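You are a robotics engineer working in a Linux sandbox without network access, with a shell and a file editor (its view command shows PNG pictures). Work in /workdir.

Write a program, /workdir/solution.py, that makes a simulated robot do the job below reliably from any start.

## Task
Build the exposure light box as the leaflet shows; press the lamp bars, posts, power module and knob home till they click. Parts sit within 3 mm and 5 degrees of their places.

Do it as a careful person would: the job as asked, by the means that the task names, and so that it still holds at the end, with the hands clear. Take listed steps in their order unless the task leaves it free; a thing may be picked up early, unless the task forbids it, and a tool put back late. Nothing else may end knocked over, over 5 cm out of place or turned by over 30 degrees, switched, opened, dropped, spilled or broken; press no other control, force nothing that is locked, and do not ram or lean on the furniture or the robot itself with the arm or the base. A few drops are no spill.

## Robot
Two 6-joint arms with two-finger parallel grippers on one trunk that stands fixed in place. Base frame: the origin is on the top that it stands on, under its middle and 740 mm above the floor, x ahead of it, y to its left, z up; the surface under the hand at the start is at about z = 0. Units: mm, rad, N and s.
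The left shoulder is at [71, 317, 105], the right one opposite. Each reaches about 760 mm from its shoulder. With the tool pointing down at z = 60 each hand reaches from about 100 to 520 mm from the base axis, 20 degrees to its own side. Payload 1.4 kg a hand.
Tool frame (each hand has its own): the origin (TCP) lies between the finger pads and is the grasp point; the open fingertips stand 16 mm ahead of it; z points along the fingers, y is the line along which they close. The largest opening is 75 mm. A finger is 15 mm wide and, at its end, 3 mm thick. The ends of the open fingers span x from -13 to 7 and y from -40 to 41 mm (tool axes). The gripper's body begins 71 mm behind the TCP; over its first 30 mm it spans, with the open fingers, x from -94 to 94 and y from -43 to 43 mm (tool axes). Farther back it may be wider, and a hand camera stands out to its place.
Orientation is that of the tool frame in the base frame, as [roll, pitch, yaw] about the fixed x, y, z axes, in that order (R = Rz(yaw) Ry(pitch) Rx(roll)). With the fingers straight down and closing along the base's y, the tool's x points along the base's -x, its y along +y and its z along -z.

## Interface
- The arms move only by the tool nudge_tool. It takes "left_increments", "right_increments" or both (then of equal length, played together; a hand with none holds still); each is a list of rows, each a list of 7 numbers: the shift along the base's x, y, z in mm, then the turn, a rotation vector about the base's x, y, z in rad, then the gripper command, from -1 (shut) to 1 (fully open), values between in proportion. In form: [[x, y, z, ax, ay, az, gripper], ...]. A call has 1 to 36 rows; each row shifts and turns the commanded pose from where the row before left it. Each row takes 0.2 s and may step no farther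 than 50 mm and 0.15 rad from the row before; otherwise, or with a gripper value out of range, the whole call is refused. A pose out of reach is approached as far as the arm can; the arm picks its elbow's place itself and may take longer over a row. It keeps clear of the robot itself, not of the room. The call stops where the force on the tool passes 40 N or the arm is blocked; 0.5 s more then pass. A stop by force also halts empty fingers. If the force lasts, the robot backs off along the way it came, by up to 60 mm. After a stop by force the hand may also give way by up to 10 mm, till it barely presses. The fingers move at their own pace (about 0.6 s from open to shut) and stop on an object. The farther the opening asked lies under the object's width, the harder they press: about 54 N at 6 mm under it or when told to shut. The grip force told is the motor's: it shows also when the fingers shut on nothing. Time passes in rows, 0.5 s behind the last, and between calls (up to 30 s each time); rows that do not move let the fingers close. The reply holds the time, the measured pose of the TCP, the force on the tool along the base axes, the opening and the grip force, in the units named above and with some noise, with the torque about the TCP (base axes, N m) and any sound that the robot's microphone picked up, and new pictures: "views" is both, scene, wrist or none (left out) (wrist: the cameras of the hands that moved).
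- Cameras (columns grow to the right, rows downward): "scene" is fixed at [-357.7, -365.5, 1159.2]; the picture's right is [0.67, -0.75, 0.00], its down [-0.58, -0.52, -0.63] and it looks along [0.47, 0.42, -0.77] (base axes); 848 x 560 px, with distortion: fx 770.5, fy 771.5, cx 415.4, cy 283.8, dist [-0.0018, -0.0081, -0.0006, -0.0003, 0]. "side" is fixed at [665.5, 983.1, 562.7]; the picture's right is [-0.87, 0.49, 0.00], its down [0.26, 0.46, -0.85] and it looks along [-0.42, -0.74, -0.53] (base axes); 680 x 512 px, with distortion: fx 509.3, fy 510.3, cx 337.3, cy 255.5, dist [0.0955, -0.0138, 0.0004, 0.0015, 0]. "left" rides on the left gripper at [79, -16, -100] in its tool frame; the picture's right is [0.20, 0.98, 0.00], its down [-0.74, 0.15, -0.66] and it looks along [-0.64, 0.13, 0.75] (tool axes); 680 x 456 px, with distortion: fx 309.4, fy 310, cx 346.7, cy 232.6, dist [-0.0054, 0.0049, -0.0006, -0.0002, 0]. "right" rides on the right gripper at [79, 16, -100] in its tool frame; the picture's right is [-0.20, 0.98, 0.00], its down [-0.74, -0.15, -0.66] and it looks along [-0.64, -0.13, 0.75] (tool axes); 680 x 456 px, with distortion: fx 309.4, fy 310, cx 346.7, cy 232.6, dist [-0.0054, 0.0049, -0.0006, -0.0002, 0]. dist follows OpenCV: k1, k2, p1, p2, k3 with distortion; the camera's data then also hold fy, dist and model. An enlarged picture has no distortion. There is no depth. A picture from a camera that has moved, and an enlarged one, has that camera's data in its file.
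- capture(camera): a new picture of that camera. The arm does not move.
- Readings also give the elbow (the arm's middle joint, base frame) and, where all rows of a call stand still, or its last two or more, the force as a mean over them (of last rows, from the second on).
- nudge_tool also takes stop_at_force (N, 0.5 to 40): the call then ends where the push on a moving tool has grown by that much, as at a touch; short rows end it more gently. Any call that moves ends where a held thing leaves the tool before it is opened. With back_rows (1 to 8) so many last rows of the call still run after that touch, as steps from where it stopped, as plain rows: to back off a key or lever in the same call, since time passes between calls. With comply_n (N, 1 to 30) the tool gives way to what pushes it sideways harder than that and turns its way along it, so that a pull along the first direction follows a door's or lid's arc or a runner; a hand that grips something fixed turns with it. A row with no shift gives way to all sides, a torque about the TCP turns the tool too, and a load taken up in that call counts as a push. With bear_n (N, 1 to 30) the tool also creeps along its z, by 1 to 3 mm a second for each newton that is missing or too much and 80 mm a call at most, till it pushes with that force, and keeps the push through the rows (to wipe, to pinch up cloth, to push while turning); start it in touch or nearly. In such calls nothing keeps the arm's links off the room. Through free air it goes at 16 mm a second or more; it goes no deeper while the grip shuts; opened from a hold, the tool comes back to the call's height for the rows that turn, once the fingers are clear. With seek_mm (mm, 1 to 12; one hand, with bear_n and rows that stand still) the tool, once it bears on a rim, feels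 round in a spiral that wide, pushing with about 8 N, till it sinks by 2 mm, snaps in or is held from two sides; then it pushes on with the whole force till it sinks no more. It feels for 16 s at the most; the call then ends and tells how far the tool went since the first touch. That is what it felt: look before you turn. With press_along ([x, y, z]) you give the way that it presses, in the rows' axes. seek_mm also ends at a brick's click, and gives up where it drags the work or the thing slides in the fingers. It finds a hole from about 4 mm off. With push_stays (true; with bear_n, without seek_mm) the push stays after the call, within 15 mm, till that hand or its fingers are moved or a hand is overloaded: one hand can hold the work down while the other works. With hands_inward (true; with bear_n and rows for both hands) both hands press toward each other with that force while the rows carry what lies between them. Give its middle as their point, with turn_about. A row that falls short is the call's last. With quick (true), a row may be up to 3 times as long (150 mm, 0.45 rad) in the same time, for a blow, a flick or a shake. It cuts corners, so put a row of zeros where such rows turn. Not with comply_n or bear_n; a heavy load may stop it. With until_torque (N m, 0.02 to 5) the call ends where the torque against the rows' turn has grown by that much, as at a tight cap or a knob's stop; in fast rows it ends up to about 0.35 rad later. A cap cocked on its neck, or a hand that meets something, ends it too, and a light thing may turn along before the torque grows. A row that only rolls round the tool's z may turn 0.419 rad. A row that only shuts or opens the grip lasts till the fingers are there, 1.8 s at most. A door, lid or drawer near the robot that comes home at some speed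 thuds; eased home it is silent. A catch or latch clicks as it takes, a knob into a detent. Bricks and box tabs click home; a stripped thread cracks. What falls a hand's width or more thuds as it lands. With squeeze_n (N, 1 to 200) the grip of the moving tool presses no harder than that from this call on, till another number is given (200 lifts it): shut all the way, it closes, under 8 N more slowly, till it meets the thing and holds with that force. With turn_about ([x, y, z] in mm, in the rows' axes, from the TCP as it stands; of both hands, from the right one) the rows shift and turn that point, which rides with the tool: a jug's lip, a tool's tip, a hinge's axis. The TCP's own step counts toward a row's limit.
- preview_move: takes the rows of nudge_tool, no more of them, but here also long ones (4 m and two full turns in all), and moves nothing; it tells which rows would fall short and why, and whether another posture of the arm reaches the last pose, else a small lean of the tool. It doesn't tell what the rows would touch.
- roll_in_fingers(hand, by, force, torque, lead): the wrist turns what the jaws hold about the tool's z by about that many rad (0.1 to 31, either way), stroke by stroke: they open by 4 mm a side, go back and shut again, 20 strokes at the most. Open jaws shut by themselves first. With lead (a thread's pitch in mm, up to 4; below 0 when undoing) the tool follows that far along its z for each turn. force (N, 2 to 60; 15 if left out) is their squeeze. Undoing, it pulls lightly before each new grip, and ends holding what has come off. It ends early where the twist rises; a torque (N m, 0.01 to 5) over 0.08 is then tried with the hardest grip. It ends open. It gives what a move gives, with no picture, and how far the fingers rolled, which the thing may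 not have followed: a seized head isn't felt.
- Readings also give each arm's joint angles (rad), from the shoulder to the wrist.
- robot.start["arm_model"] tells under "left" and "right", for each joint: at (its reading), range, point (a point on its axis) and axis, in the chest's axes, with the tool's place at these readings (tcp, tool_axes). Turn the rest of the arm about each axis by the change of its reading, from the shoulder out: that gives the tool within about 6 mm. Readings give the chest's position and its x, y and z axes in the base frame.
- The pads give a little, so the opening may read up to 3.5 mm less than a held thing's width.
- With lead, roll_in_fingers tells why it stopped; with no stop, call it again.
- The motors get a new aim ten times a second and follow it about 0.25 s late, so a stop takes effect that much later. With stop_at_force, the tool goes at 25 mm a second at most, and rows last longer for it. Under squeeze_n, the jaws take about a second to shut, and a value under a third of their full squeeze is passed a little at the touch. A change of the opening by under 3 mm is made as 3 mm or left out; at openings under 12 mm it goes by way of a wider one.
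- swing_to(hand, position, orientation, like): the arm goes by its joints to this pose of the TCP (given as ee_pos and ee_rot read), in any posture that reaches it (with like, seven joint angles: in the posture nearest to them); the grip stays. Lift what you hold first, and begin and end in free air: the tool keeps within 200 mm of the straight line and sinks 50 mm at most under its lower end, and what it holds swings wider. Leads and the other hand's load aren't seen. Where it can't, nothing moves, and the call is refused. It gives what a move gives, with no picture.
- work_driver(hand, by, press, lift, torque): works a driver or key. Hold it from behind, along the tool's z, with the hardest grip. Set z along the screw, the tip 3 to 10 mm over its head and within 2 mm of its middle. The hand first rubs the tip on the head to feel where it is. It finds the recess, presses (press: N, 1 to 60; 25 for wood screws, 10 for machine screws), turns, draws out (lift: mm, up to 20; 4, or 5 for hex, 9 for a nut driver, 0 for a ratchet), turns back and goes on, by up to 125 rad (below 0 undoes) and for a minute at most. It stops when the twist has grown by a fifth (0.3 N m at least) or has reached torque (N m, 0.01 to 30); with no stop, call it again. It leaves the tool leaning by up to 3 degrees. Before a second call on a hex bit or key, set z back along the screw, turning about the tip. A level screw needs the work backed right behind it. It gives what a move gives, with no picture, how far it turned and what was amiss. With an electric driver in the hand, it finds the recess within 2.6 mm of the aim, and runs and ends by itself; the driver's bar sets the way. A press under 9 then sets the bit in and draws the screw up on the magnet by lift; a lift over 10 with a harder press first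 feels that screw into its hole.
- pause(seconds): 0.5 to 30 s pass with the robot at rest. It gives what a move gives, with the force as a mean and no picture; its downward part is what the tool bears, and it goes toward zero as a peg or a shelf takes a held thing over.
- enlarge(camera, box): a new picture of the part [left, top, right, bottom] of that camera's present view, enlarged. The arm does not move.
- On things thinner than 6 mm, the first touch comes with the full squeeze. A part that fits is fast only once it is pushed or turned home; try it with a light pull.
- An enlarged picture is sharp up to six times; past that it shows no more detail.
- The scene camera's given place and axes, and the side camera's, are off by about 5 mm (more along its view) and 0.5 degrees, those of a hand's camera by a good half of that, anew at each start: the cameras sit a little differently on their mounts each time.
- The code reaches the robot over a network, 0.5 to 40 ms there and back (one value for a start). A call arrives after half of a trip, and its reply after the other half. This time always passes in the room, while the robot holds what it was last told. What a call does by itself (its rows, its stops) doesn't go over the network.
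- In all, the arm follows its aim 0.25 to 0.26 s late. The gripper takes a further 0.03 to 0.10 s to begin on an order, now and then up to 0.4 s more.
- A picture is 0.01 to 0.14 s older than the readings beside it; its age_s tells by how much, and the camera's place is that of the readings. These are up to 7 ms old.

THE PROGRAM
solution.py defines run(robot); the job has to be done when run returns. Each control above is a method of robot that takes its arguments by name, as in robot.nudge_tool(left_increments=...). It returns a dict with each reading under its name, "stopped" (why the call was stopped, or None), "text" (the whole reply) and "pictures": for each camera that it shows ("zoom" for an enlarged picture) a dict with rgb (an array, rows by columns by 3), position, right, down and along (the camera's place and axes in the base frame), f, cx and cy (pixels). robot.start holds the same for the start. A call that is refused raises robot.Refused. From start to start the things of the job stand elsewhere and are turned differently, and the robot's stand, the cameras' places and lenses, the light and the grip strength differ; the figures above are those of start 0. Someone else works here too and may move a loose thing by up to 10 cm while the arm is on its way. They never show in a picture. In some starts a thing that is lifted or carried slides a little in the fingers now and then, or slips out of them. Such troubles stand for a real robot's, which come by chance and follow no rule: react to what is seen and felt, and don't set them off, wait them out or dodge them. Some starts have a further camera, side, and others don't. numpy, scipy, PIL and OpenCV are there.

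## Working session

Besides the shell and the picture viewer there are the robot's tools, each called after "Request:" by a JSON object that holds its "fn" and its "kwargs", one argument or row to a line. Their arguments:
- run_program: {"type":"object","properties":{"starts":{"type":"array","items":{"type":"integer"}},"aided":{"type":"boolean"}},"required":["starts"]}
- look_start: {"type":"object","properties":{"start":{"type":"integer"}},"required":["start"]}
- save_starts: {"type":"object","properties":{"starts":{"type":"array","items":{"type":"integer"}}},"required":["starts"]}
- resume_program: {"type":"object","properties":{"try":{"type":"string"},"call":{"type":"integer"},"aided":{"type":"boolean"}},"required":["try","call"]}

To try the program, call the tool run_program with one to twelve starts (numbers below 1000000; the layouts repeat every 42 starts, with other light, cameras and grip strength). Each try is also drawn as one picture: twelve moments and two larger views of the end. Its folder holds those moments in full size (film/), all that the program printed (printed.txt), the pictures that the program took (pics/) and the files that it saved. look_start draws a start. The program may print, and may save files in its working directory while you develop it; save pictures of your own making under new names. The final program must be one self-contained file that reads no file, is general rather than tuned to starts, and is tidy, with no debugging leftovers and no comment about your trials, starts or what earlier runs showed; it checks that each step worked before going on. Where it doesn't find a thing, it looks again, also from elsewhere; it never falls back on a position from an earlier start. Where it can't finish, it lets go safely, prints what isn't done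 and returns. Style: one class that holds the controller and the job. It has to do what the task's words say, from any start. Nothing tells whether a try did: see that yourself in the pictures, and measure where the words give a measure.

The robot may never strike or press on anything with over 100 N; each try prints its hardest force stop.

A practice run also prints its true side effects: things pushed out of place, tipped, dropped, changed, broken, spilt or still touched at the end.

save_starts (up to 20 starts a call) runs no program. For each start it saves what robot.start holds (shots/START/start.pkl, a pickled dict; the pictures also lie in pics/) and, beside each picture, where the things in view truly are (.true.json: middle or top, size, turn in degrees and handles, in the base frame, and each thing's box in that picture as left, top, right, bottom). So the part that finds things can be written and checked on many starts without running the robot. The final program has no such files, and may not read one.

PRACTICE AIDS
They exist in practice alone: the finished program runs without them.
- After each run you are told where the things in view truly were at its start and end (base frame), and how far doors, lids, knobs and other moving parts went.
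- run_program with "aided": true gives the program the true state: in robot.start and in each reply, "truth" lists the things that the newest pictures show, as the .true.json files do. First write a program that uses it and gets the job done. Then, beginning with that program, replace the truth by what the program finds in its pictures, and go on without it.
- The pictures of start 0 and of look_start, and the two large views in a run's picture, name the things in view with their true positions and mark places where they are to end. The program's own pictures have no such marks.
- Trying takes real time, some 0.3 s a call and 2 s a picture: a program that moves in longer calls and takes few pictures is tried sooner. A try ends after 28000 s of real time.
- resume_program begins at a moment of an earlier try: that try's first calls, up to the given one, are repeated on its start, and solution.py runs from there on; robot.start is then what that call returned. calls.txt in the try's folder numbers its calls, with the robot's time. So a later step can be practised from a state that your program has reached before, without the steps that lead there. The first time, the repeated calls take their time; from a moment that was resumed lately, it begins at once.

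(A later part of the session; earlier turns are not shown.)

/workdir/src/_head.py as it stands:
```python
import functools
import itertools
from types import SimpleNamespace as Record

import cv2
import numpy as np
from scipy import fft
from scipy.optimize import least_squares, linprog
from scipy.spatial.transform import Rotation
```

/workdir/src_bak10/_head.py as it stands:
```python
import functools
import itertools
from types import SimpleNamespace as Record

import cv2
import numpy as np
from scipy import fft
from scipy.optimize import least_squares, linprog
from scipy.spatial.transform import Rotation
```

```bash
cd /workdir && ls && wc src/* && cat mk.sh e9.py final.py
```

```text
# Notes (keep up to date)
Leaflet order: 4 lamp bars; knob+power module; 4 posts; 2 long (black) walls; 2 short (orange) walls; glass top; lid.
shots/0..29 = saved starts (layouts 30..41 not yet seen).  mont.py: python3 mont.py out.png cols width files...
D.pkl
D_019_start3.pkl
D_019_start5.pkl
S.pkl
__pycache__
cal.pkl
colours.pkl
e1.py
e10.py
e11.py
e12.py
e2.py
e3.py
e4.py
e5.py
e6.py
e7.py
e8.py
e9.py
e_.py
ed.py
final.py
lib.py
m1.png
m2.png
mk.sh
mock.py
mont.py
o1.txt
o2.txt
obs0.pkl
pics
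pv.py
rec.py
resume.txt
runs
shots
solution.py
src
src_bak10
src_bak7
src_bak9
src_patch.py
start0
t1.py
t10.py
t11.py
t12.py
t13.py
t14.py
t15.py
t16.py
t17.py
t18.py
t19.py
t2.py
t20.py
t21.py
t22.py
t23.py
t24.py
t25.py
t26.py
t27.py
t28.py
t29.py
t3.py
t30.py
t31.py
t32.py
t33.py
t34.py
t35.py
t36.py
t37.py
t38.py
t39.py
t4.py
t40.py
t41.py
t42.py
t43.py
t44.py
t45.py
t46.py
t47.py
t48.py
t49.py
t5.py
t50.py
t51.py
t52.py
t53.py
t54.py
t55.py
t56.py
t6.py
t7.py
t8.py
t9.py
tq.sh
tr.sh
    10     29    227 src/_head.py
   219   1249   8130 src/a_geom.py
    99    714   4665 src/b_shapes.py
   327   2790  18034 src/c_kit.py
   245   1884  13410 src/d_vision.py
   205   1636  12450 src/e_search.py
   209   1348  11427 src/m_class.py
   280   1849  16020 src/n_look.py
    93    738   5978 src/o_find.py
   182   1467  12500 src/p_plan.py
   223   1515  13141 src/q_handle.py
   142    775   7172 src/r_fit.py
    87    400   3906 src/s_job.py
  2321  16394 127060 total
#!/bin/bash
# mk.sh main.py  -> dev build with recorder
cd /workdir; cat src/_head.py src/[a-y]*.py $1 rec.py > solution.py; python3 -m py_compile solution.py


def run(robot):
    if robot.start['t']>5:
        r,n=open('/workdir/resume.txt').read().split(); b=restore(robot,r,int(n)); b.absorb(robot.start)
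        LightBoxBuilder.find_plate=LightBoxBuilder.survey=lambda b:None
    else:
        b=LightBoxBuilder(robot); s=LightBoxBuilder.survey; LightBoxBuilder.survey=lambda b:(s(b),tie_truth(b))
    b.build()
# writes the clean solution.py
import glob,re,ast
s=''.join(open(f).read() for f in ['/workdir/src/_head.py']+sorted(glob.glob('/workdir/src/[a-y]*.py')))
s=''.join(l for l in s.splitlines(True) if not re.match(r'\s*(trace|checkpoint)\(',l) and not l.rstrip().endswith('# DEV'))
s+='\n\ndef run(robot):\n    LightBoxBuilder(robot).build()\n'
ast.parse(s); open('/workdir/solution.py','w').write(s); print(len(s.splitlines()),'lines; long:',[i+1 for i,l in enumerate(s.splitlines()) if len(l)>120])
```

```bash
cd /workdir && cat src/_head.py src/a_geom.py src/b_shapes.py
```

```text
import functools
import itertools
from types import SimpleNamespace as Record

import cv2
import numpy as np
from scipy import fft
from scipy.optimize import least_squares, linprog
from scipy.spatial.transform import Rotation

# ---------------------------------------------------------------- poses

EX, EY, EZ = np.eye(3)


def unit(v):
    return np.asarray(v, float) / (np.linalg.norm(v, axis=-1, keepdims=True) + 1e-12)


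def rot(v):
    """Rotation matrix of a rotation vector."""
    return cv2.Rodrigues(np.array(v, float))[0]


def rotvec(R):
    return Rotation.from_matrix(np.array(R)[..., :3, :3]).as_rotvec()


def pose(p=(0, 0, 0), R=None):
    T = np.eye(4)
    T[:3, 3] = p
    if R is not None:
        T[:3, :3] = R
    return T


def flat(x, y, z, yaw=0.0):
    return pose((x, y, z), rot(EZ * yaw))


def inv(T):
    return np.linalg.inv(T)


def carry(T, P):
    """The points P moved by the pose T."""
    return np.asarray(P, float) @ T[:3, :3].T + T[:3, 3]


def nudged(T, d):
    """T shifted by d[:3] and turned by d[3:], both in its own axes."""
    return T @ pose(d[:3], rot(d[3:]))


def gap(A, B):
    """Shift and turn from pose A to pose B, in A's axes."""
    D = inv(A) @ B
    return np.concatenate([D[..., :3, 3], rotvec(D)], -1)


def motion(A, B):
    """Shift and turn from pose A to pose B, in the axes that both are given in."""
    return np.r_[B[:3, 3] - A[:3, 3], rotvec(B[:3, :3] @ A[:3, :3].T)]


def shifted(T, d):
    return pose(T[:3, 3] + d, T[:3, :3])


def turned(T, d, pivot):
    """T shifted by d[:3] and turned by d[3:] about a pivot, all in the axes that T is given in."""
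    R = rot(d[3:])
    return pose(pivot + d[:3] - R @ pivot, R) @ T


def heading(T):
    return np.arctan2(T[1, 0], T[0, 0])


# ---------------------------------------------------------------- arms

SIDE = {'left': 1.0, 'right': -1.0}
ARM_FOOT = {h: np.array([60.0, 300.0 * s, 0.0]) for h, s in SIDE.items()}
SHOULDER = np.array([20.0, 0.0, 105.0])
UPPER, FORE, WRIST = 264.0, np.array([245.0, 0.0, 60.0]), 74.0
TCP_FROM_WRIST = np.array([44.0, 0.0, 166.3])
PAD, TIP = EZ * 11, EZ * 16
TOOL_AT_ZERO = np.array([[0.0, 0, 1], [0, 1, 0], [-1, 0, 0]])
JOINT_LOW = np.array([-2.4, -1.536, -1.30, -1.536, -1.536, -2.059])
JOINT_HIGH = np.array([2.4, 2.059, 1.483, 1.536, 1.536, 2.059])
JOINT_AXIS = (2, 1, 1, 1, 2, 0)
HOME = np.array([0, 0.46, -0.29, 1.4, 0, 0])
LINK_WEIGHT = np.array([0.0, 13.7, 9.8, 4.5, 3.5, 7.4])
STIFFNESS = np.array([80.0, 80, 80, 10, 10, 10])
FRICTION_LAG = np.array([2.3, 3.5, 1.5, 1.5, 1, 2]) / 1000
RUN_UP = np.array([14, 7, 7, 10, 22, 22]) / 1000
SWINGS = ((1.1, 1.1), (2.0, 2.0), (0.1, 0.1), (-0.4, 0.7), (0.7, -0.4))
# Expected errors of an arm: joint offsets, sag per N m, the shift and turn of its camera, and those of its foot.
ARM_SPREAD = np.r_[1e-4, 0.012, 0.012, [0.04] * 3, 1e-5, 0.001, 0.001, [0.006] * 3, [3.0] * 3, [0.005] * 3,
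                   12, 12, 3, 0.008, 0.018, 0.02]


def joints_of(hand, angles):
    """The six joints, counted alike for both arms, from the robot's seven readings."""
    a, s = angles, -SIDE[hand]
    return np.array([s * a[0], a[1], a[3] - np.pi / 2, a[4], -s * (a[5] - np.pi / 2), s * a[6]])


def about(axis, angle):
    """Rotations about a coordinate axis, for an array of angles."""
    i, j = (axis + 1) % 3, (axis + 2) % 3
    R = np.zeros(np.shape(angle) + (3, 3))
    R[..., axis, axis] = 1
    R[..., i, i] = R[..., j, j] = np.cos(angle)
    R[..., j, i] = np.sin(angle)
    R[..., i, j] = -R[..., j, i]
    return R


def chain(hand, q):
    """Places and orientations of the six joints, and the tool's pose, for joints q (..., 6)."""
    q = np.asarray(q, float)
    links = (SHOULDER, EZ * UPPER, FORE, EX * WRIST, np.zeros(3), TOOL_AT_ZERO @ TCP_FROM_WRIST)
    R, p = np.eye(3), ARM_FOOT[hand] + np.zeros(q.shape[:-1] + (3,))
    places, turns = [], []
    for j, link in enumerate(links):
        R = R @ about(JOINT_AXIS[j], q[..., j])
        places.append(p)
        turns.append(R)
        p = p + R @ link
    T = np.zeros(q.shape[:-1] + (4, 4))
    T[..., :3, :3], T[..., :3, 3], T[..., 3, 3] = R @ TOOL_AT_ZERO, p, 1
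    return np.stack(places, -2), np.stack(turns, -3), T


def tool_pose(hand, q):
    return chain(hand, q)[2]


def solve_arm(hand, T, offsets=0):
    """Joints for tool poses T (..., 4, 4), and how far they stay from any limit (rad; below 0: out of reach)."""
    R = T[..., :3, :3]
    w = T[..., :3, 3] - R @ TCP_FROM_WRIST - ARM_FOOT[hand]
    q1 = np.arctan2(w[..., 1], w[..., 0])
    M = about(2, -q1) @ R @ TOOL_AT_ZERO.T
    pitch = np.arctan2(-M[..., 2, 0], M[..., 0, 0])
    q5 = np.arcsin(np.clip(M[..., 1, 0], -1, 1))
    q6 = np.arctan2(-M[..., 1, 2], M[..., 1, 1])
    r = np.hypot(w[..., 0], w[..., 1]) - SHOULDER[0] - WRIST * np.cos(pitch)
    z = w[..., 2] - SHOULDER[2] + WRIST * np.sin(pitch)
    fore, rise = np.linalg.norm(FORE), np.arctan2(FORE[2], FORE[0])
    c = (r * r + z * z - UPPER ** 2 - fore ** 2) / (2 * UPPER * fore)
    bend = np.arccos(np.clip(c, -1, 1))
    q2 = np.arctan2(r, z) - np.arctan2(fore * np.sin(bend), UPPER + fore * np.cos(bend))
    q3 = bend + rise - np.pi / 2
    q = np.stack([q1, q2, q3, pitch - q2 - q3, q5, q6], -1) - offsets
    room = np.minimum(q - JOINT_LOW, JOINT_HIGH - q).min(-1)
    return q, np.minimum(room, 2 * (0.995 - c))


def wrist_radius(q):
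    """How far the wrist stands ahead of the first joint's axis, near which the arm can't be steered."""
    wrist = chain('left', q)[0][..., 4, :] - ARM_FOOT['left']
    return wrist[..., 0] * np.cos(q[..., 0]) + wrist[..., 1] * np.sin(q[..., 0])


def joint_axes(turns):
    return np.stack([turns[..., j, :, k] for j, k in enumerate(JOINT_AXIS)], -2)


def jacobian(q):
    """The tool's shift (m) and turn per radian of each joint, in the robot's axes."""
    places, turns, T = chain('left', q)
    axes = joint_axes(turns)
    return np.concatenate([np.cross(axes, T[..., None, :3, 3] - places) / 1000, axes], -1).swapaxes(-1, -2)


def press_lead(q):
    """How far each joint's command must lead it for the fingertips to push down with one newton."""
    places, turns, T = chain('left', q)
    levers = (T[..., :3, :] @ np.r_[PAD, 1])[..., None, :] - places
    return (np.cross(levers / 1000, -EZ) * joint_axes(turns)).sum(-1) / STIFFNESS


def own_weight(q):
    """The torque (N m) that the arm's weight puts on each joint."""
    places, turns, T = chain('left', q)
    middles = (places + np.concatenate([places[..., 1:, :], T[..., None, :3, 3]], -2)) / 2
    beyond = np.triu(np.ones((6, 6))) * LINK_WEIGHT
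    levers = beyond @ middles - beyond.sum(1)[:, None] * places
    return (np.cross(levers / 1000, -EZ) * joint_axes(turns)).sum(-1)


def made_up(error):
    """How far the joints' offsets draw the tool back at home. The robot's readings make up for that."""
    return (tool_pose('left', HOME) - tool_pose('left', HOME + error[:6]))[0, 3]


def true_joints(q, error):
    """Where joints that read q truly stand, given their offsets and their sag per N m."""
    J = jacobian(q)
    ahead = np.linalg.solve(J @ J.swapaxes(-1, -2) + np.eye(6) * 0.02 ** 2, J)[..., 0, :] / 1000
    q = q + error[:6] + made_up(error) * ahead
    return q + error[6:12] * own_weight(q)


def read_joints(q, error):
    read = q - error[:6]
    for _ in range(10):
        read = read + 0.9 * (q - true_joints(read, error))
    return read


def parked(hand, swing=1.1):
    """Joints of an arm that is drawn up and back, and swung out to its own side."""
    return np.array([SIDE[hand] * swing, -0.35, -0.1, 1.35, 0, 0])


def paced(hand, corners, pace):
    """Joints row by row along a path of straight pieces, at most pace mm a row, eased at both ends."""
    fine = np.vstack([np.linspace(a, b, 24) for a, b in zip(corners, corners[1:])])
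    T = tool_pose(hand, fine)
    turn = np.linalg.norm(rotvec(inv(T[:-1]) @ T[1:]), axis=1)
    step = np.maximum(np.linalg.norm(np.diff(T[:, :3, 3], axis=0), axis=1), 330 * turn)
    run = np.r_[0, np.cumsum(np.maximum(step, 220 * np.abs(np.diff(fine, axis=0)).max(1)) + 1e-9)]
    n = int(run[-1] / pace + min(1.9, 4 * run[-1] / pace)) + 1
    speed = np.minimum(np.minimum(np.arange(n), np.arange(n)[::-1]) * 0.35 + 0.35, 1)
    at = np.cumsum(speed) / speed.sum() * run[-1]
    return np.stack([np.interp(at, run, joint) for joint in fine.T], 1)
# ---------------------------------------------------------------- shapes

ANY, DARKER = np.zeros(3), -unit([1, 1, 1])


def edge(a, b, face, other, tone=ANY, step=3.0, trim=1.0, smooth=False):
    """Points along an edge between two faces; tone is the change of colour on leaving the first face."""
    a, b = np.array(a, float), np.array(b, float)
    length = np.linalg.norm(b - a)
    n = max(2, int(length / step + 0.25))
    along = unit(b - a)
    points = a + np.outer(trim + (np.arange(n) + 0.5) / n * (length - 2 * trim), along)
    return np.hstack([points, np.tile(np.r_[along, face, other, tone, smooth], (n, 1))])


def rim(x, y, z, dx, dy, wall=1, up=1, **how):
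    """Edges of a level rectangle: a block's rim (wall 1), a pocket's (-1) or a printed patch's (0)."""
    corners = [np.array([x + i * dx / 2, y + j * dy / 2, z]) for i, j in ((-1, -1), (1, -1), (1, 1), (-1, 1))]
    edges = []
    for a, b in zip(corners, corners[1:] + corners[:1]):
        out = np.cross(unit(b - a), EZ)
        ends = (a, b) if (wall > 0) == (up > 0) else (b, a)
        edges.append(edge(*ends, EZ * up, out * wall, **how))
    return edges


def block(x, y, z0, z1, dx, dy, step=3.0, trim=1.0):
    """The twelve edges of an upright block."""
    edges = rim(x, y, z1, dx, dy, step=step, trim=trim) + rim(x, y, z0, dx, dy, up=-1, step=step, trim=trim)
    for i, j in itertools.product((-1, 1), repeat=2):
        at = (x + i * dx / 2, y + j * dy / 2)
        edges.append(edge((*at, z0), (*at, z1), EX * i, EY * j, step=step, trim=trim))
    return edges


def ring(x, y, z, radius, wall=1, up=1, tone=ANY):
    a = np.linspace(0, 2 * np.pi, int(np.clip(radius * 4, 16, 48)), endpoint=False)
    out = np.c_[np.cos(a), np.sin(a), 0 * a]
    ones = np.ones((len(a), 1))
    return [np.hstack([(x, y, z) + out * radius, np.cross(EZ, out) * wall * up, ones * EZ * up, out * wall,
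                       ones * tone, 0 * ones])]


def barrel(x, y, z0, z1, radius, step=2.0):
    """Lines up a cylinder's side, of which only those on its outline show."""
    n = 48
    out = lambda k: np.array([np.cos(2 * np.pi * k / n), np.sin(2 * np.pi * k / n), 0])
    return [edge((x, y, z0) + out(k) * radius, (x, y, z1) + out(k) * radius, out(k - 0.5), out(k + 0.5),
                 step=step, trim=0.5, smooth=True) for k in range(n)]


def solid(x, y, z0, z1, dx, dy):
    """An upright box as its middle and half sizes."""
    return [x, y, (z0 + z1) / 2, dx / 2, dy / 2, (z1 - z0) / 2]


def shape(edges, boxes, paints):
    """How a thing looks: its edges, the boxes that hide what is behind them, and boxes of a named colour."""
    e = np.vstack(edges)
    return Record(edges=e, points=e[:, :3], along=e[:, 3:6], face=e[:, 6:9], other=e[:, 9:12], tone=e[:, 12:15],
                  smooth=e[:, 15] > 0, boxes=np.array(boxes, float).reshape(-1, 6),
                  paints=[(colour, np.array(box, float)) for colour, box in paints])


def grouped(members):
    """One shape out of several, given as (shape, shift)."""
    return shape([np.c_[f.points + d, f.edges[:, 3:]] for f, d in members],
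                 np.vstack([f.boxes + np.r_[d, 0, 0, 0] for f, d in members]),
                 [(colour, box + np.r_[d, 0, 0, 0]) for f, d in members for colour, box in f.paints])


def box_distance(P, box):
    d = np.abs(P - box[:3]) - box[3:]
    return np.sqrt((np.maximum(d, 0) ** 2).sum(-1)) + np.minimum(d.max(-1), 0)


def body_distance(P, r, bodies, beyond=60.0):
    """For each row of balls (middles P, radii r), the least distance from bodies, given as (pose, boxes)."""
    least = np.full(P.shape[:-1], beyond)
    r = np.broadcast_to(r, least.shape)
    for T, boxes in bodies:
        middles, halves = carry(T, boxes[:, :3]), boxes[:, 3:] @ np.abs(T[:3, :3]).T
        near = P[..., 2] - r < (middles + halves)[:, 2].max() + beyond
        local = carry(inv(T), P[near])
        least[near] = np.min([least[near]] + [box_distance(local, box) - r[near] for box in boxes], 0)
    return least.min(-1, initial=beyond)


def ball_distance(P, r, Q, s):
    """For each row, the least distance between two sets of balls."""
    square = (P * P).sum(-1)[..., None] + (Q * Q).sum(-1)[..., None, :] - 2 * P @ np.swapaxes(Q, -1, -2)
    return (np.sqrt(np.maximum(square, 0)) - r[:, None] - s).min((-1, -2))


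def skin(boxes, step=22, grow=0.0):
    """Points all over boxes."""
    boxes = np.array(boxes, float) + np.r_[0, 0, 0, grow, grow, grow]
    return np.vstack([np.stack(np.meshgrid(*[np.linspace(c - h, c + h, int(2 * abs(h) / step) + 2)
                                             for c, h in zip(b[:3], b[3:])]), -1).reshape(-1, 3) for b in boxes])
```

```bash
cd /workdir && cat src/c_kit.py
```

```text
# ---------------------------------------------------------------- the kit
# Kit axes: the origin is on the table under the middle of the box, x runs along the lamp slots, y to the back.

MAT_TOP, PLATE_TOP, POST_TOP = 9.0, 33.0, 93.0
MAT = solid(0, -64, 0, MAT_TOP, 880, 336)
TABLE = solid(0, -95, -40, 0, 1480, 800)
SLOTS = (54, 18, -18, -54)
CORNERS = ((-105, 80), (105, 80), (-105, -80), (105, -80))
POCKET, SHAFT = (-55, -120), (70, -120)
LEAFLET = (pose((0, 115, 0), rot(EX * -0.52)), np.array([solid(0, 40, 0, 300, 420, 80)]))
PLATE = solid(0, -25, 0, PLATE_TOP, 240, 240)
BACK_WALL = solid(0, 340, 0, 1500, 3000, 100)
MEETING_ROOM = solid(320, 0, 100, 340, 300, 300)
MAST = np.array([solid(0, 0, 0, 50, 106, 66), solid(0, 0, 0, 50, 72, 100), solid(0, 0, 0, 110, 90, 84),
                 solid(-100, 0, 100, 900, 276, 68), solid(-100, 0, 560, 900, 270, 170)])


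def plate_shape():
    top = rim(0, -25, PLATE_TOP, 240, 240, tone=DARKER, step=4)
    edges = [top[0], top[1], top[3]] + rim(*POCKET, PLATE_TOP, 71.9, 29.6, wall=-1, tone=DARKER)
    for y in SLOTS:
        edges += rim(0, y, PLATE_TOP, 152, 17.8, wall=-1, tone=DARKER, step=4)
        for x in (-64, 64):
            edges += rim(x, y, PLATE_TOP - 4.4, 8, 8, wall=0, tone=DARKER, step=1.5)
    for x, y in CORNERS:
        edges += rim(x, y, PLATE_TOP, 11, 11, wall=-1, tone=DARKER, step=2)
    boxes = [solid(0, y, MAT_TOP, PLATE_TOP, 240, 18) for y in (-72, -36, 0, 36, 72)]
    boxes += [solid(x, -25, MAT_TOP, PLATE_TOP, 44, 240) for x in (-98, 98)]
    return shape(edges, boxes + [solid(0, -25, MAT_TOP, 28, 240, 240)], [('white', solid(0, -25, 30, 34, 240, 240))])


def bar_shape():
    edges, body = block(0, 0, 1.5, 16, 150, 16), solid(0, 0, 0, 16, 150, 16)
    for x in range(-63, 64, 18):
        edges += rim(x, 0, 17.2, 6.1, 6.1, tone=DARKER, step=1.5, trim=0.7)
    return shape(edges, [body], [('purple', body)])


def module_shape():
    edges, body = block(0, 0, 2.2, 24, 70, 28, step=2), solid(0, 0, 0, 24, 70, 28)
    for k in range(-4, 5):
        edges += rim(6 * k, 0, 24, 2.35, 20.3, wall=0, tone=DARKER, step=4, trim=0.6)
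    return shape(edges, [body], [('green', body)])


def knob_shape():
    edges = ring(0, 0, 0, 15, up=-1) + ring(0, 0, 19.5, 13.85) + barrel(0, 0, 0, 15, 15)
    edges += ring(0, 0, 0, 3.4, wall=-1, up=-1, tone=DARKER)
    boxes = [solid(0, 0, 0, 19.5, 19.5, 19.5), solid(0, 0, 0, 19, 26, 9), solid(0, 0, 0, 19, 9, 26)]
    return shape(edges, boxes, [('red', solid(0, 0, 0, 19.5, 23, 23))])


def post_shape():
    edges = barrel(0, 0, 73, 78, 3, step=1.2) + ring(0, 0, 81.2, 1.8) + block(0, 0, 0, 12, 10, 10, step=2)[4:]
    boxes = [solid(0, 0, 0, 12, 10, 10), solid(0, 0, 12, 72, 8, 8), solid(0, 0, 72, 81, 4.4, 4.4)]
    for i, j in itertools.product((-6.375, 6.375), repeat=2):
        edges += block(i, j, 12, 72, 7.25, 7.25, step=2.2)[:8]
        a, b = EX * np.sign(i), EY * np.sign(j)
        for at, face, other, tone in ((10 * (a + b), a, b, ANY), (10 * a + 2.75 * b, a, -b, DARKER),
                                      (10 * b + 2.75 * a, b, -a, DARKER)):
            up = np.cross(face, other) * 30
            edges.append(edge(at + EZ * 42 - up, at + EZ * 42 + up, face, other, tone, 2.2))
        boxes.append(solid(i, j, 12, 72, 7.25, 7.25))
    return shape(edges, boxes, [('metal', solid(0, 0, 12, 72, 20, 20))])


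def wall_shape(length, colour):
    body = solid(0, 0, 0, 59, length, 4)
    return shape(block(0, 0, 2, 59, length, 4, step=2.5, trim=0.6), [body], [(colour, body)])


def glass_shape():
    edges = block(0, 0, 0, 15.5, 230, 180, step=4) + rim(0, 0, 15.5, 192.1, 142.2, wall=-1, step=4)
    edges += rim(0, 0, 3, 192.1, 142.2, wall=-1, step=12)
    for x, y in CORNERS:
        edges += ring(x, y, 15.5, 3.8, wall=-1, tone=DARKER)
    boxes = [solid(0, y, 0, 15.5, 230, 19) for y in (-80.5, 80.5)]
    boxes += [solid(x, 0, 0, 15.5, 19, 180) for x in (-105.5, 105.5)]
    return shape(edges, boxes, [('grey', box) for box in boxes])


def lid_shape():
    edges = block(0, 0, 8, 16, 189, 139) + block(0, 0, 16, 38, 70.5, 15.6, step=2, trim=3)
    handle = solid(0, 0, 16, 38, 70.5, 15.6)
    return shape(edges, [solid(0, 0, 0, 16, 189, 139), handle],
                 [('wood', solid(0, 0, 12, 16, 189, 139)), ('black', handle)])


# A colour is a list of soft bounds (weights, none at, full at) on the logarithms of green, red/green and blue/green.
COLOURS = {
    'white': [((1, 0, 0), -0.65, -0.35), ((0, 1, -1), 0.4, 0.2), ((0, 1, 1), -0.4, -0.2), ((0, 1, 1), 0.4, 0.2)],
    'purple': [((0, 0, 1), 0.15, 0.35), ((0, 1, 0), 0, 0.12)],
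    'green': [((0, 1, 0), -0.18, -0.3), ((0, 0.44, -1), -0.045, 0.015)],
    'red': [((0, 1, 1), 0.35, 0.65), ((0, 0, 1), 0.2, 0.05)],
    'orange': [((0, 1, 0), 0.2, 0.33), ((0, 0.6, 1), 0.05, -0.1)],
    'wood': [((0, 0, 1), -0.2, -0.26), ((0, 1, 0), 0.3, 0.22), ((0, 1, 0), 0.03, 0.1)],
    'black': [((1, 0, 0), -0.9, -1.2), ((0, 1, 0), -0.17, -0.08), ((0, 1, 0), 0.38, 0.25), ((0, 0, 1), 0.25, 0.14)],
    'grey': [((1, 0, 0), -1.5, -1.2), ((1, 0, 0), -0.1, -0.25), ((0, 1, 1), -0.1, -0.04), ((0, 1, 1), 0.22, 0.12),
             ((0, 0, 1), -0.05, 0.01)],
    'metal': [((1, 0, 0), -1.9, -1.4), ((1, 0, 0), -0.1, -0.35), ((0, 1, 0), -0.1, -0.05), ((0, 1, -1), 0.45, 0.3),
              ((0, 1, 1), 0.4, 0.2)],
}


def colour_share(name, rgb):
    """How much colours, with the plate's white at 1, look like the named one (0 to 1)."""
    tone = np.log(np.maximum(rgb, 0) + 0.03) @ np.float32([[0, 1, 0], [1, -1, -1], [0, 0, 1]])
    return np.prod([np.clip((tone @ np.float32(w) - none) / (full - none), 0, 1) for w, none, full in COLOURS[name]], 0)


# ---------------------------------------------------------------- the gripper

FINGER_Z = (-62, -50, -38, -25, 0, 16)
FINGER_BACK = (-94, -94, -65, -45, -21, -7)
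FINGER_THICK = (23, 23, 17.5, 12.5, 6.5, 3)
FINGER_FRONT, FULL_OPEN, PLAY, HOVER = 6.5, 75.0, 7.0, 6.0
TWISTS = list(itertools.product((0, 0.1, -0.1, 0.2, -0.2, 0.3, -0.3), (0, 0.15, -0.15, 0.3, -0.3, 0.55, -0.55)))


def hand_balls():
    """The gripper as balls in tool axes: x, y, z, radius, and how each moves with half of the opening."""
    balls = []
    for z in (14.5, 10, 4, -4, -14, -26, -40, -54):
        back, r = np.interp(z, FINGER_Z, FINGER_BACK), np.interp(z, FINGER_Z, FINGER_THICK) / 2
        for x, side in itertools.product(np.linspace(back + r, FINGER_FRONT - r, 3 if z > -20 else 4), (-1, 1)):
            balls.append((x, side * r, z, r, side))
    balls += [(x, y, -76, 14, 0) for x in (-83, -57, -31, -5) for y in (-32, 0, 32)]
    balls += [(-44, 0, z, 32, 0) for z in (-108, -138, -168)] + [(-82, 0, -100, 17, 0)]
    return np.array(balls + [(x, 0, -117, 15, 0) for x in (10, 35, 60)] + [(88, y, -110, 17, 0) for y in (-17, 17)])


HAND = hand_balls()
HAND_CORE = np.flatnonzero(HAND[:, 3] > 6).tolist() + [0, 1, 4, 5]
ARM_BALLS = ([(0, (0, 0, 30), 50), (1, (0, 0, 0), 52)] + [(1, (0, 0, z), 40) for z in (60, 110, 160, 210)]
             + [(2, (0, 0, 0), 56), (2, (45, 0, 45), 88)] + [(2, (x, 0, 56), 42) for x in (145, 195, 245)]
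             + [(3, (35, 0, 45), 36), (3, (72, 0, 68), 42)])


def hand_at(T, opening):
    """Middles of the gripper's balls, for tool poses T (..., 4, 4) and openings."""
    local = HAND[:, :3] + np.multiply.outer(opening / 2, np.outer(HAND[:, 4], EY))
    return local @ np.swapaxes(T[..., :3, :3], -1, -2) + T[..., None, :3, 3]


def robot_balls(hand, q, opening):
    """Middles and radii of the balls that cover an arm (first those of the gripper), and the tool's pose."""
    places, turns, T = chain(hand, q)
    arm = np.stack([places[..., j, :] + turns[..., j, :, :] @ np.array(at, float) for j, at, _ in ARM_BALLS], -2)
    return np.concatenate([hand_at(T, opening), arm], -2), np.r_[HAND[:, 3], [b[2] for b in ARM_BALLS]], T


def passing_costs(grasp, width, others, widths):
    """What it costs to pass a part between a hand with one grasp and a hand with each of the others."""
    P, Q = (np.float32(hand_at(G, np.minimum(w + 2 * PLAY, FULL_OPEN))) for G, w in ((others, widths), (grasp, width)))
    apart = ball_distance(P, np.float32(HAND[:, 3]), Q, np.float32(HAND[:, 3]))
    return np.where(apart > 3, 4 + 30 / apart.clip(3), np.inf)


def finger_boxes(opening):
    """The fingers as stacks of boxes in tool axes."""
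    z = np.array([16, 11, 5, -2, -10, -20, -32, -45, -62])
    back, thick = (np.interp((z[1:] + z[:-1]) / 2 - 1, FINGER_Z, v) for v in (FINGER_BACK, FINGER_THICK))
    return np.array([solid((b + FINGER_FRONT) / 2, side * (opening + t + 0.6) / 2, low, high + 0.6,
                           FINGER_FRONT - b + 2, t + 1)
                     for side in (-1, 1) for b, t, low, high in zip(back, thick, z[1:], z)])


def opening_for(width, twist=(0, 0, 0)):
    """The opening that clears a part's width, when the fingers meet it askew by a twist."""
    skew = np.linalg.norm(twist, axis=-1)
    return np.minimum(width / np.cos(skew) + 22 * np.tan(skew) + PLAY, FULL_OPEN)


def tools_at(T, grasps, twist):
    """Tool poses of grasps on a part at pose T, rolled and turned about their pads by a twist."""
    tools = T @ grasps
    if twist.any():
        pads = tools[:, :3] @ np.r_[PAD, 1]
        roll = Rotation.from_rotvec(twist[0] * unit(np.cross(tools[:, :3, 1], EZ))).as_matrix()
        tools[:, :3, :3] = rot(EZ * twist[2]) @ roll @ tools[:, :3, :3]
        tools[:, :3, 3] = pads - tools[:, :3, :3] @ PAD
    return tools


def grasps_on(hull, rests, box, axis, spots, weight=0.0, lean=np.pi, penalty=0.0):
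    """Ways to pinch a box of a part across one axis, with the pads' ends at the given spots."""
    box, close = np.array(box), np.eye(3)[axis]
    pad = np.array([(x, 0, z) for z in np.arange(-9, 16, 2.0) for x in np.arange(-20.5, FINGER_FRONT, 2.0)
                    if x > np.interp(z, FINGER_Z, FINGER_BACK)])
    body, hand = HAND[HAND[:, 2] < -50], HAND[:, :3] + np.outer(HAND[:, 4], EY) * box[3 + axis]
    found = []
    for spot, angle, side in itertools.product(spots, np.radians(np.arange(-170, 181, 10)), (1, -1)):
        z = rot(close * angle) @ (-EZ if axis < 2 else EY)
        R = np.array([np.cross(close * side, z), close * side, z]).T
        G = pose(np.array(spot) - R @ PAD, R)
        touch = carry(G, pad)[box_distance(carry(G, pad), box) < 0]
        above = max((carry(rest @ G, hand)[:, 2] - HAND[:, 3]).min() for rest in rests)
        if abs(angle) > lean or len(touch) < (14 if axis < 2 else 6) or above < -6:
            continue
        if min((box_distance(carry(G, body[:, :3]), b) - body[:, 3]).min() for b in hull) > 3:
            lever = touch.mean(0) - box[:3]
            cost = 25 / len(touch) + 0.7 * angle ** 2 * (axis < 2) + weight * np.hypot(*lever[:2]) + penalty
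            found.append(np.r_[G.ravel(), 2 * box[3 + axis], cost])
    return found


def kind(name, form, seats, entry, clicks, grasps, bite=2.2, hull=None, turns=2, rests=(), tilts=(), stands=True,
         floats=False, heavy=False):
    """A sort of part.

    entry: how far it goes into its seat; bite: how much of that shows that it fits; turns: its symmetry;
    rests: the quarter rolls in which it can also lie; tilts: by how many degrees it may lean toward the robot
    on entering; stands: whether it may be set down bare; floats: whether its seat leaves it much play;
    heavy: whether it can be lifted only with a square grip in line with its middle.
    """
    hull = form.boxes if hull is None else np.array(hull)
    rests = [pose(-EZ * (skin(hull) @ R[2]).min(), R) for R in about(0, np.array((0, *rests)) * np.pi / 2)]
    g = np.array([row for how in grasps for row in grasps_on(hull, rests, *how)])
    return Record(name=name, form=form, seats=[flat(*s) for s in seats], entry=entry, bite=bite, clicks=clicks,
                  hull=hull, skin=skin(hull), middle=(skin(hull).min(0) + skin(hull).max(0)) / 2,
                  sole=skin(hull)[skin(hull)[:, 2] < 1], tilts=np.radians((0, *tilts)), stands=stands, floats=floats,
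                  heavy=heavy, grasps=g[:, :16].reshape(-1, 4, 4), widths=g[:, 16], costs=g[:, 17],
                  turns=np.array([flat(0, 0, 0, 2 * np.pi * k / turns) for k in range(turns)]), rests=rests)


def kit_kinds():
    """The parts in the leaflet's order."""
    bar, module, glass, lid = bar_shape(), module_shape(), glass_shape(), lid_shape()
    knob, post = solid(0, 0, 0, 20, 30, 30), solid(0, 0, 12, 72, 20, 20)
    along = lambda xs, zs, y=0: [(x, y, z) for x in xs for z in zs]

    def wall(name, length, colour, seats):
        form = wall_shape(length, colour)
        body, xs = form.boxes[0], np.linspace(-1, 1, 7) * (length / 2 - 28)
        return kind(name, form, seats, 60, False,
                    [(body, 1, along(xs, (41, 51)), 0.006, 1.45),
                     (body, 1, along(xs[::2], (8,)) + along((8 - length / 2, length / 2 - 8), (12, 47)), 0.006, np.pi, 4),
                     (body, 2, [(x, y, 29.5) for x in xs[1:-1] for y in (-7, -5.2, -3.6, 3.6, 5.2, 7)], 0.03, np.pi, 4)],
                    bite=4, rests=(1, 2, 3), tilts=(2, 4, 7, 10, 13, 16, 20), stands=False)

    return [
        kind('lamp bar', bar, [(0, y, PLATE_TOP - 5) for y in SLOTS], 5, True,
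             [(bar.boxes[0], 1, along((-44, -22, 0, 22, 44), (11.5, 13, 14.5)), 0.02),
              (bar.boxes[0], 1, along((-60, -30, 0, 30, 60), (3, 12)), 0.03, np.pi, 0.5),
              (bar.boxes[0], 2, [(x, y, 8) for x in (-60, -30, 0, 30, 60) for y in (-5, 5)], 0.03, np.pi, 1)],
             rests=(1, 2, 3), tilts=(2, 4, 5.5)),
        kind('power module', module, [(*POCKET, PLATE_TOP - 7)], 7, True,
             [(module.boxes[0], 1, along((-12, 0, 12), (10, 14, 17)), 0.03),
              (module.boxes[0], 2, [(0, -7, 12), (0, 7, 12)], 0, np.pi, 1)], rests=(1, 2, 3)),
        kind('timer knob', knob_shape(), [(*SHAFT, PLATE_TOP + 1)], 12, True,
             [(knob, 1, along((0,), (9, 11.5)))], hull=[solid(0, 0, 0, 20, 29, 29)], turns=24, rests=(1, 2, 3)),
        kind('corner post', post_shape(), [(x, y, PLATE_TOP - 12) for x, y in CORNERS], 12, True,
             [(post, 1, along((0,), (40, 50, 60)))], turns=4, rests=(1, 3), tilts=(2,),
             hull=[post, solid(0, 0, 0, 12, 10, 10), solid(0, 0, 72, 81, 6, 6)]),
        wall('long wall', 200, 'black', [(0, y, PLATE_TOP) for y in (80, -80)]),
        wall('short wall', 150, 'orange', [(x, 0, PLATE_TOP, np.pi / 2) for x in (-105, 105)]),
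        kind('glass top', glass, [(0, 0, POST_TOP)], 9, False,
             [(glass.boxes[0], 1, along((-76, -40, 0, 40, 76), (12.5, 14, 15.5), -80.5), 0.08, 1.3),
              (glass.boxes[2], 0, [(-105.5, y, z) for y in (-52, -26, 0, 26, 52) for z in (12.5, 14, 15.5)],
               0.08, 1.3, 0.4)], bite=5, hull=[*glass.boxes, solid(0, 0, 0, 6, 192, 142)], floats=True, heavy=True),
        kind('pressure lid', lid, [(0, 0, POST_TOP + 6)], 10, False,
             [(lid.boxes[1], 1, along((-18, 0, 18), (25, 28)), 0.03, 1.3),
              (lid.boxes[1], 0, along((0,), (24, 27)), 0.03, 1.3, 0.8)], bite=5, tilts=(2, 4, 7), floats=True),
    ]


def kit_racks(kinds):
    """The racks that posts and walls come in: each one's shape when filled, its own boxes, and what stands where."""
    post, long_wall, short_wall = kinds[3:6]
    strip, combs = [(0, 0, 0, 14, 28, 197)], [(x, 0, 0, 18, 14, 130) for x in (-50, 50)]
    racks = []
    for blocks, sorts, pitch in ((combs, [short_wall] * 2 + [long_wall] * 2, 34), (strip, [post] * 4, 55)):
        members = [(sort, np.array([0, (k - 1.5) * pitch, 2])) for k, sort in enumerate(sorts)]
        bare = shape(sum((block(*b) for b in blocks), []), [solid(*b) for b in blocks], [])
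        racks.append((grouped([(bare, np.zeros(3))] + [(sort.form, at) for sort, at in members]), bare.boxes, members))
    return racks


def tilted(sort, T, axis, angle):
    """Pose T leant about a level axis, with the part's lowest point kept at its height."""
    leant = turned(T, np.r_[0, 0, 0, axis * angle], carry(T, sort.middle) * (1, 1, 0) + EZ * lowest(sort, T))
    return shifted(leant, EZ * (lowest(sort, T) - lowest(sort, leant)))


def alikes(sort, T):
    """Poses in which a part fills about the same space as at T, with its top any other way round; T comes first."""
    size, found = np.ptp(sort.skin, axis=0), []
    for turn in (0 * EX, EX, -EX, EY, -EY, 2 * EX):
        R = rot(turn * np.pi / 2)
        if np.abs(np.abs(R) @ size - size).max() < 10:
            found.append(T @ pose(sort.middle - R @ sort.middle, R))
    return found


def lies_in(sort, T, seat):
    """Whether a part at pose T sits in its seat; one that clicks may still want pressing home."""
    miss = min((carry(T @ turn, sort.skin) - carry(seat, sort.skin) for turn in sort.turns), key=np.linalg.norm)
    if sort.clicks:
        return (np.abs(miss) < (3, 3, sort.entry + 2)).all()
    return np.abs(miss).max() < 3.5 and np.linalg.norm(miss.mean(0) * (1, 1, 0.7)) < 2.4


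def lowest(sort, T):
    return carry(T, sort.skin)[:, 2].min()


def ground(P):
    """The height of the table, the mat or the plate under points."""
    on = lambda box: (np.abs(P[..., :2] - box[:2]) < box[3:5]).all(-1)
    return np.maximum(on(MAT) * MAT_TOP, on(PLATE) * PLATE_TOP)


def laid(sort, T):
    """The pose in which a part that is about level at T comes to rest on the ground, across a step if need be."""
    middle = carry(T, sort.middle)
    P = carry(T, skin(sort.hull, 8))
    P = P[P[:, 2] < P[:, 2].min() + 1]
    levers = np.c_[np.ones(len(P)), np.cross(P - middle, EZ)[:, :2]]
    x = linprog((1, 0, 0), -levers, P[:, 2] - ground(P), bounds=[(None, None), (-0.45, 0.45), (-0.45, 0.45)]).x
    return turned(T, np.r_[0, 0, x, 0], middle)


def at_rest(sort, T):
    """The pose in which a part comes to rest when let go at T."""
    up = max((T[:3, :3] @ rest[2, :3] for rest in sort.rests), key=lambda v: v[2])
    tip = unit(np.cross(up, EZ)) * np.arccos(np.clip(up[2], -1, 1))
    return laid(sort, turned(T, np.r_[0, 0, 0, tip], carry(T, sort.middle)))
```

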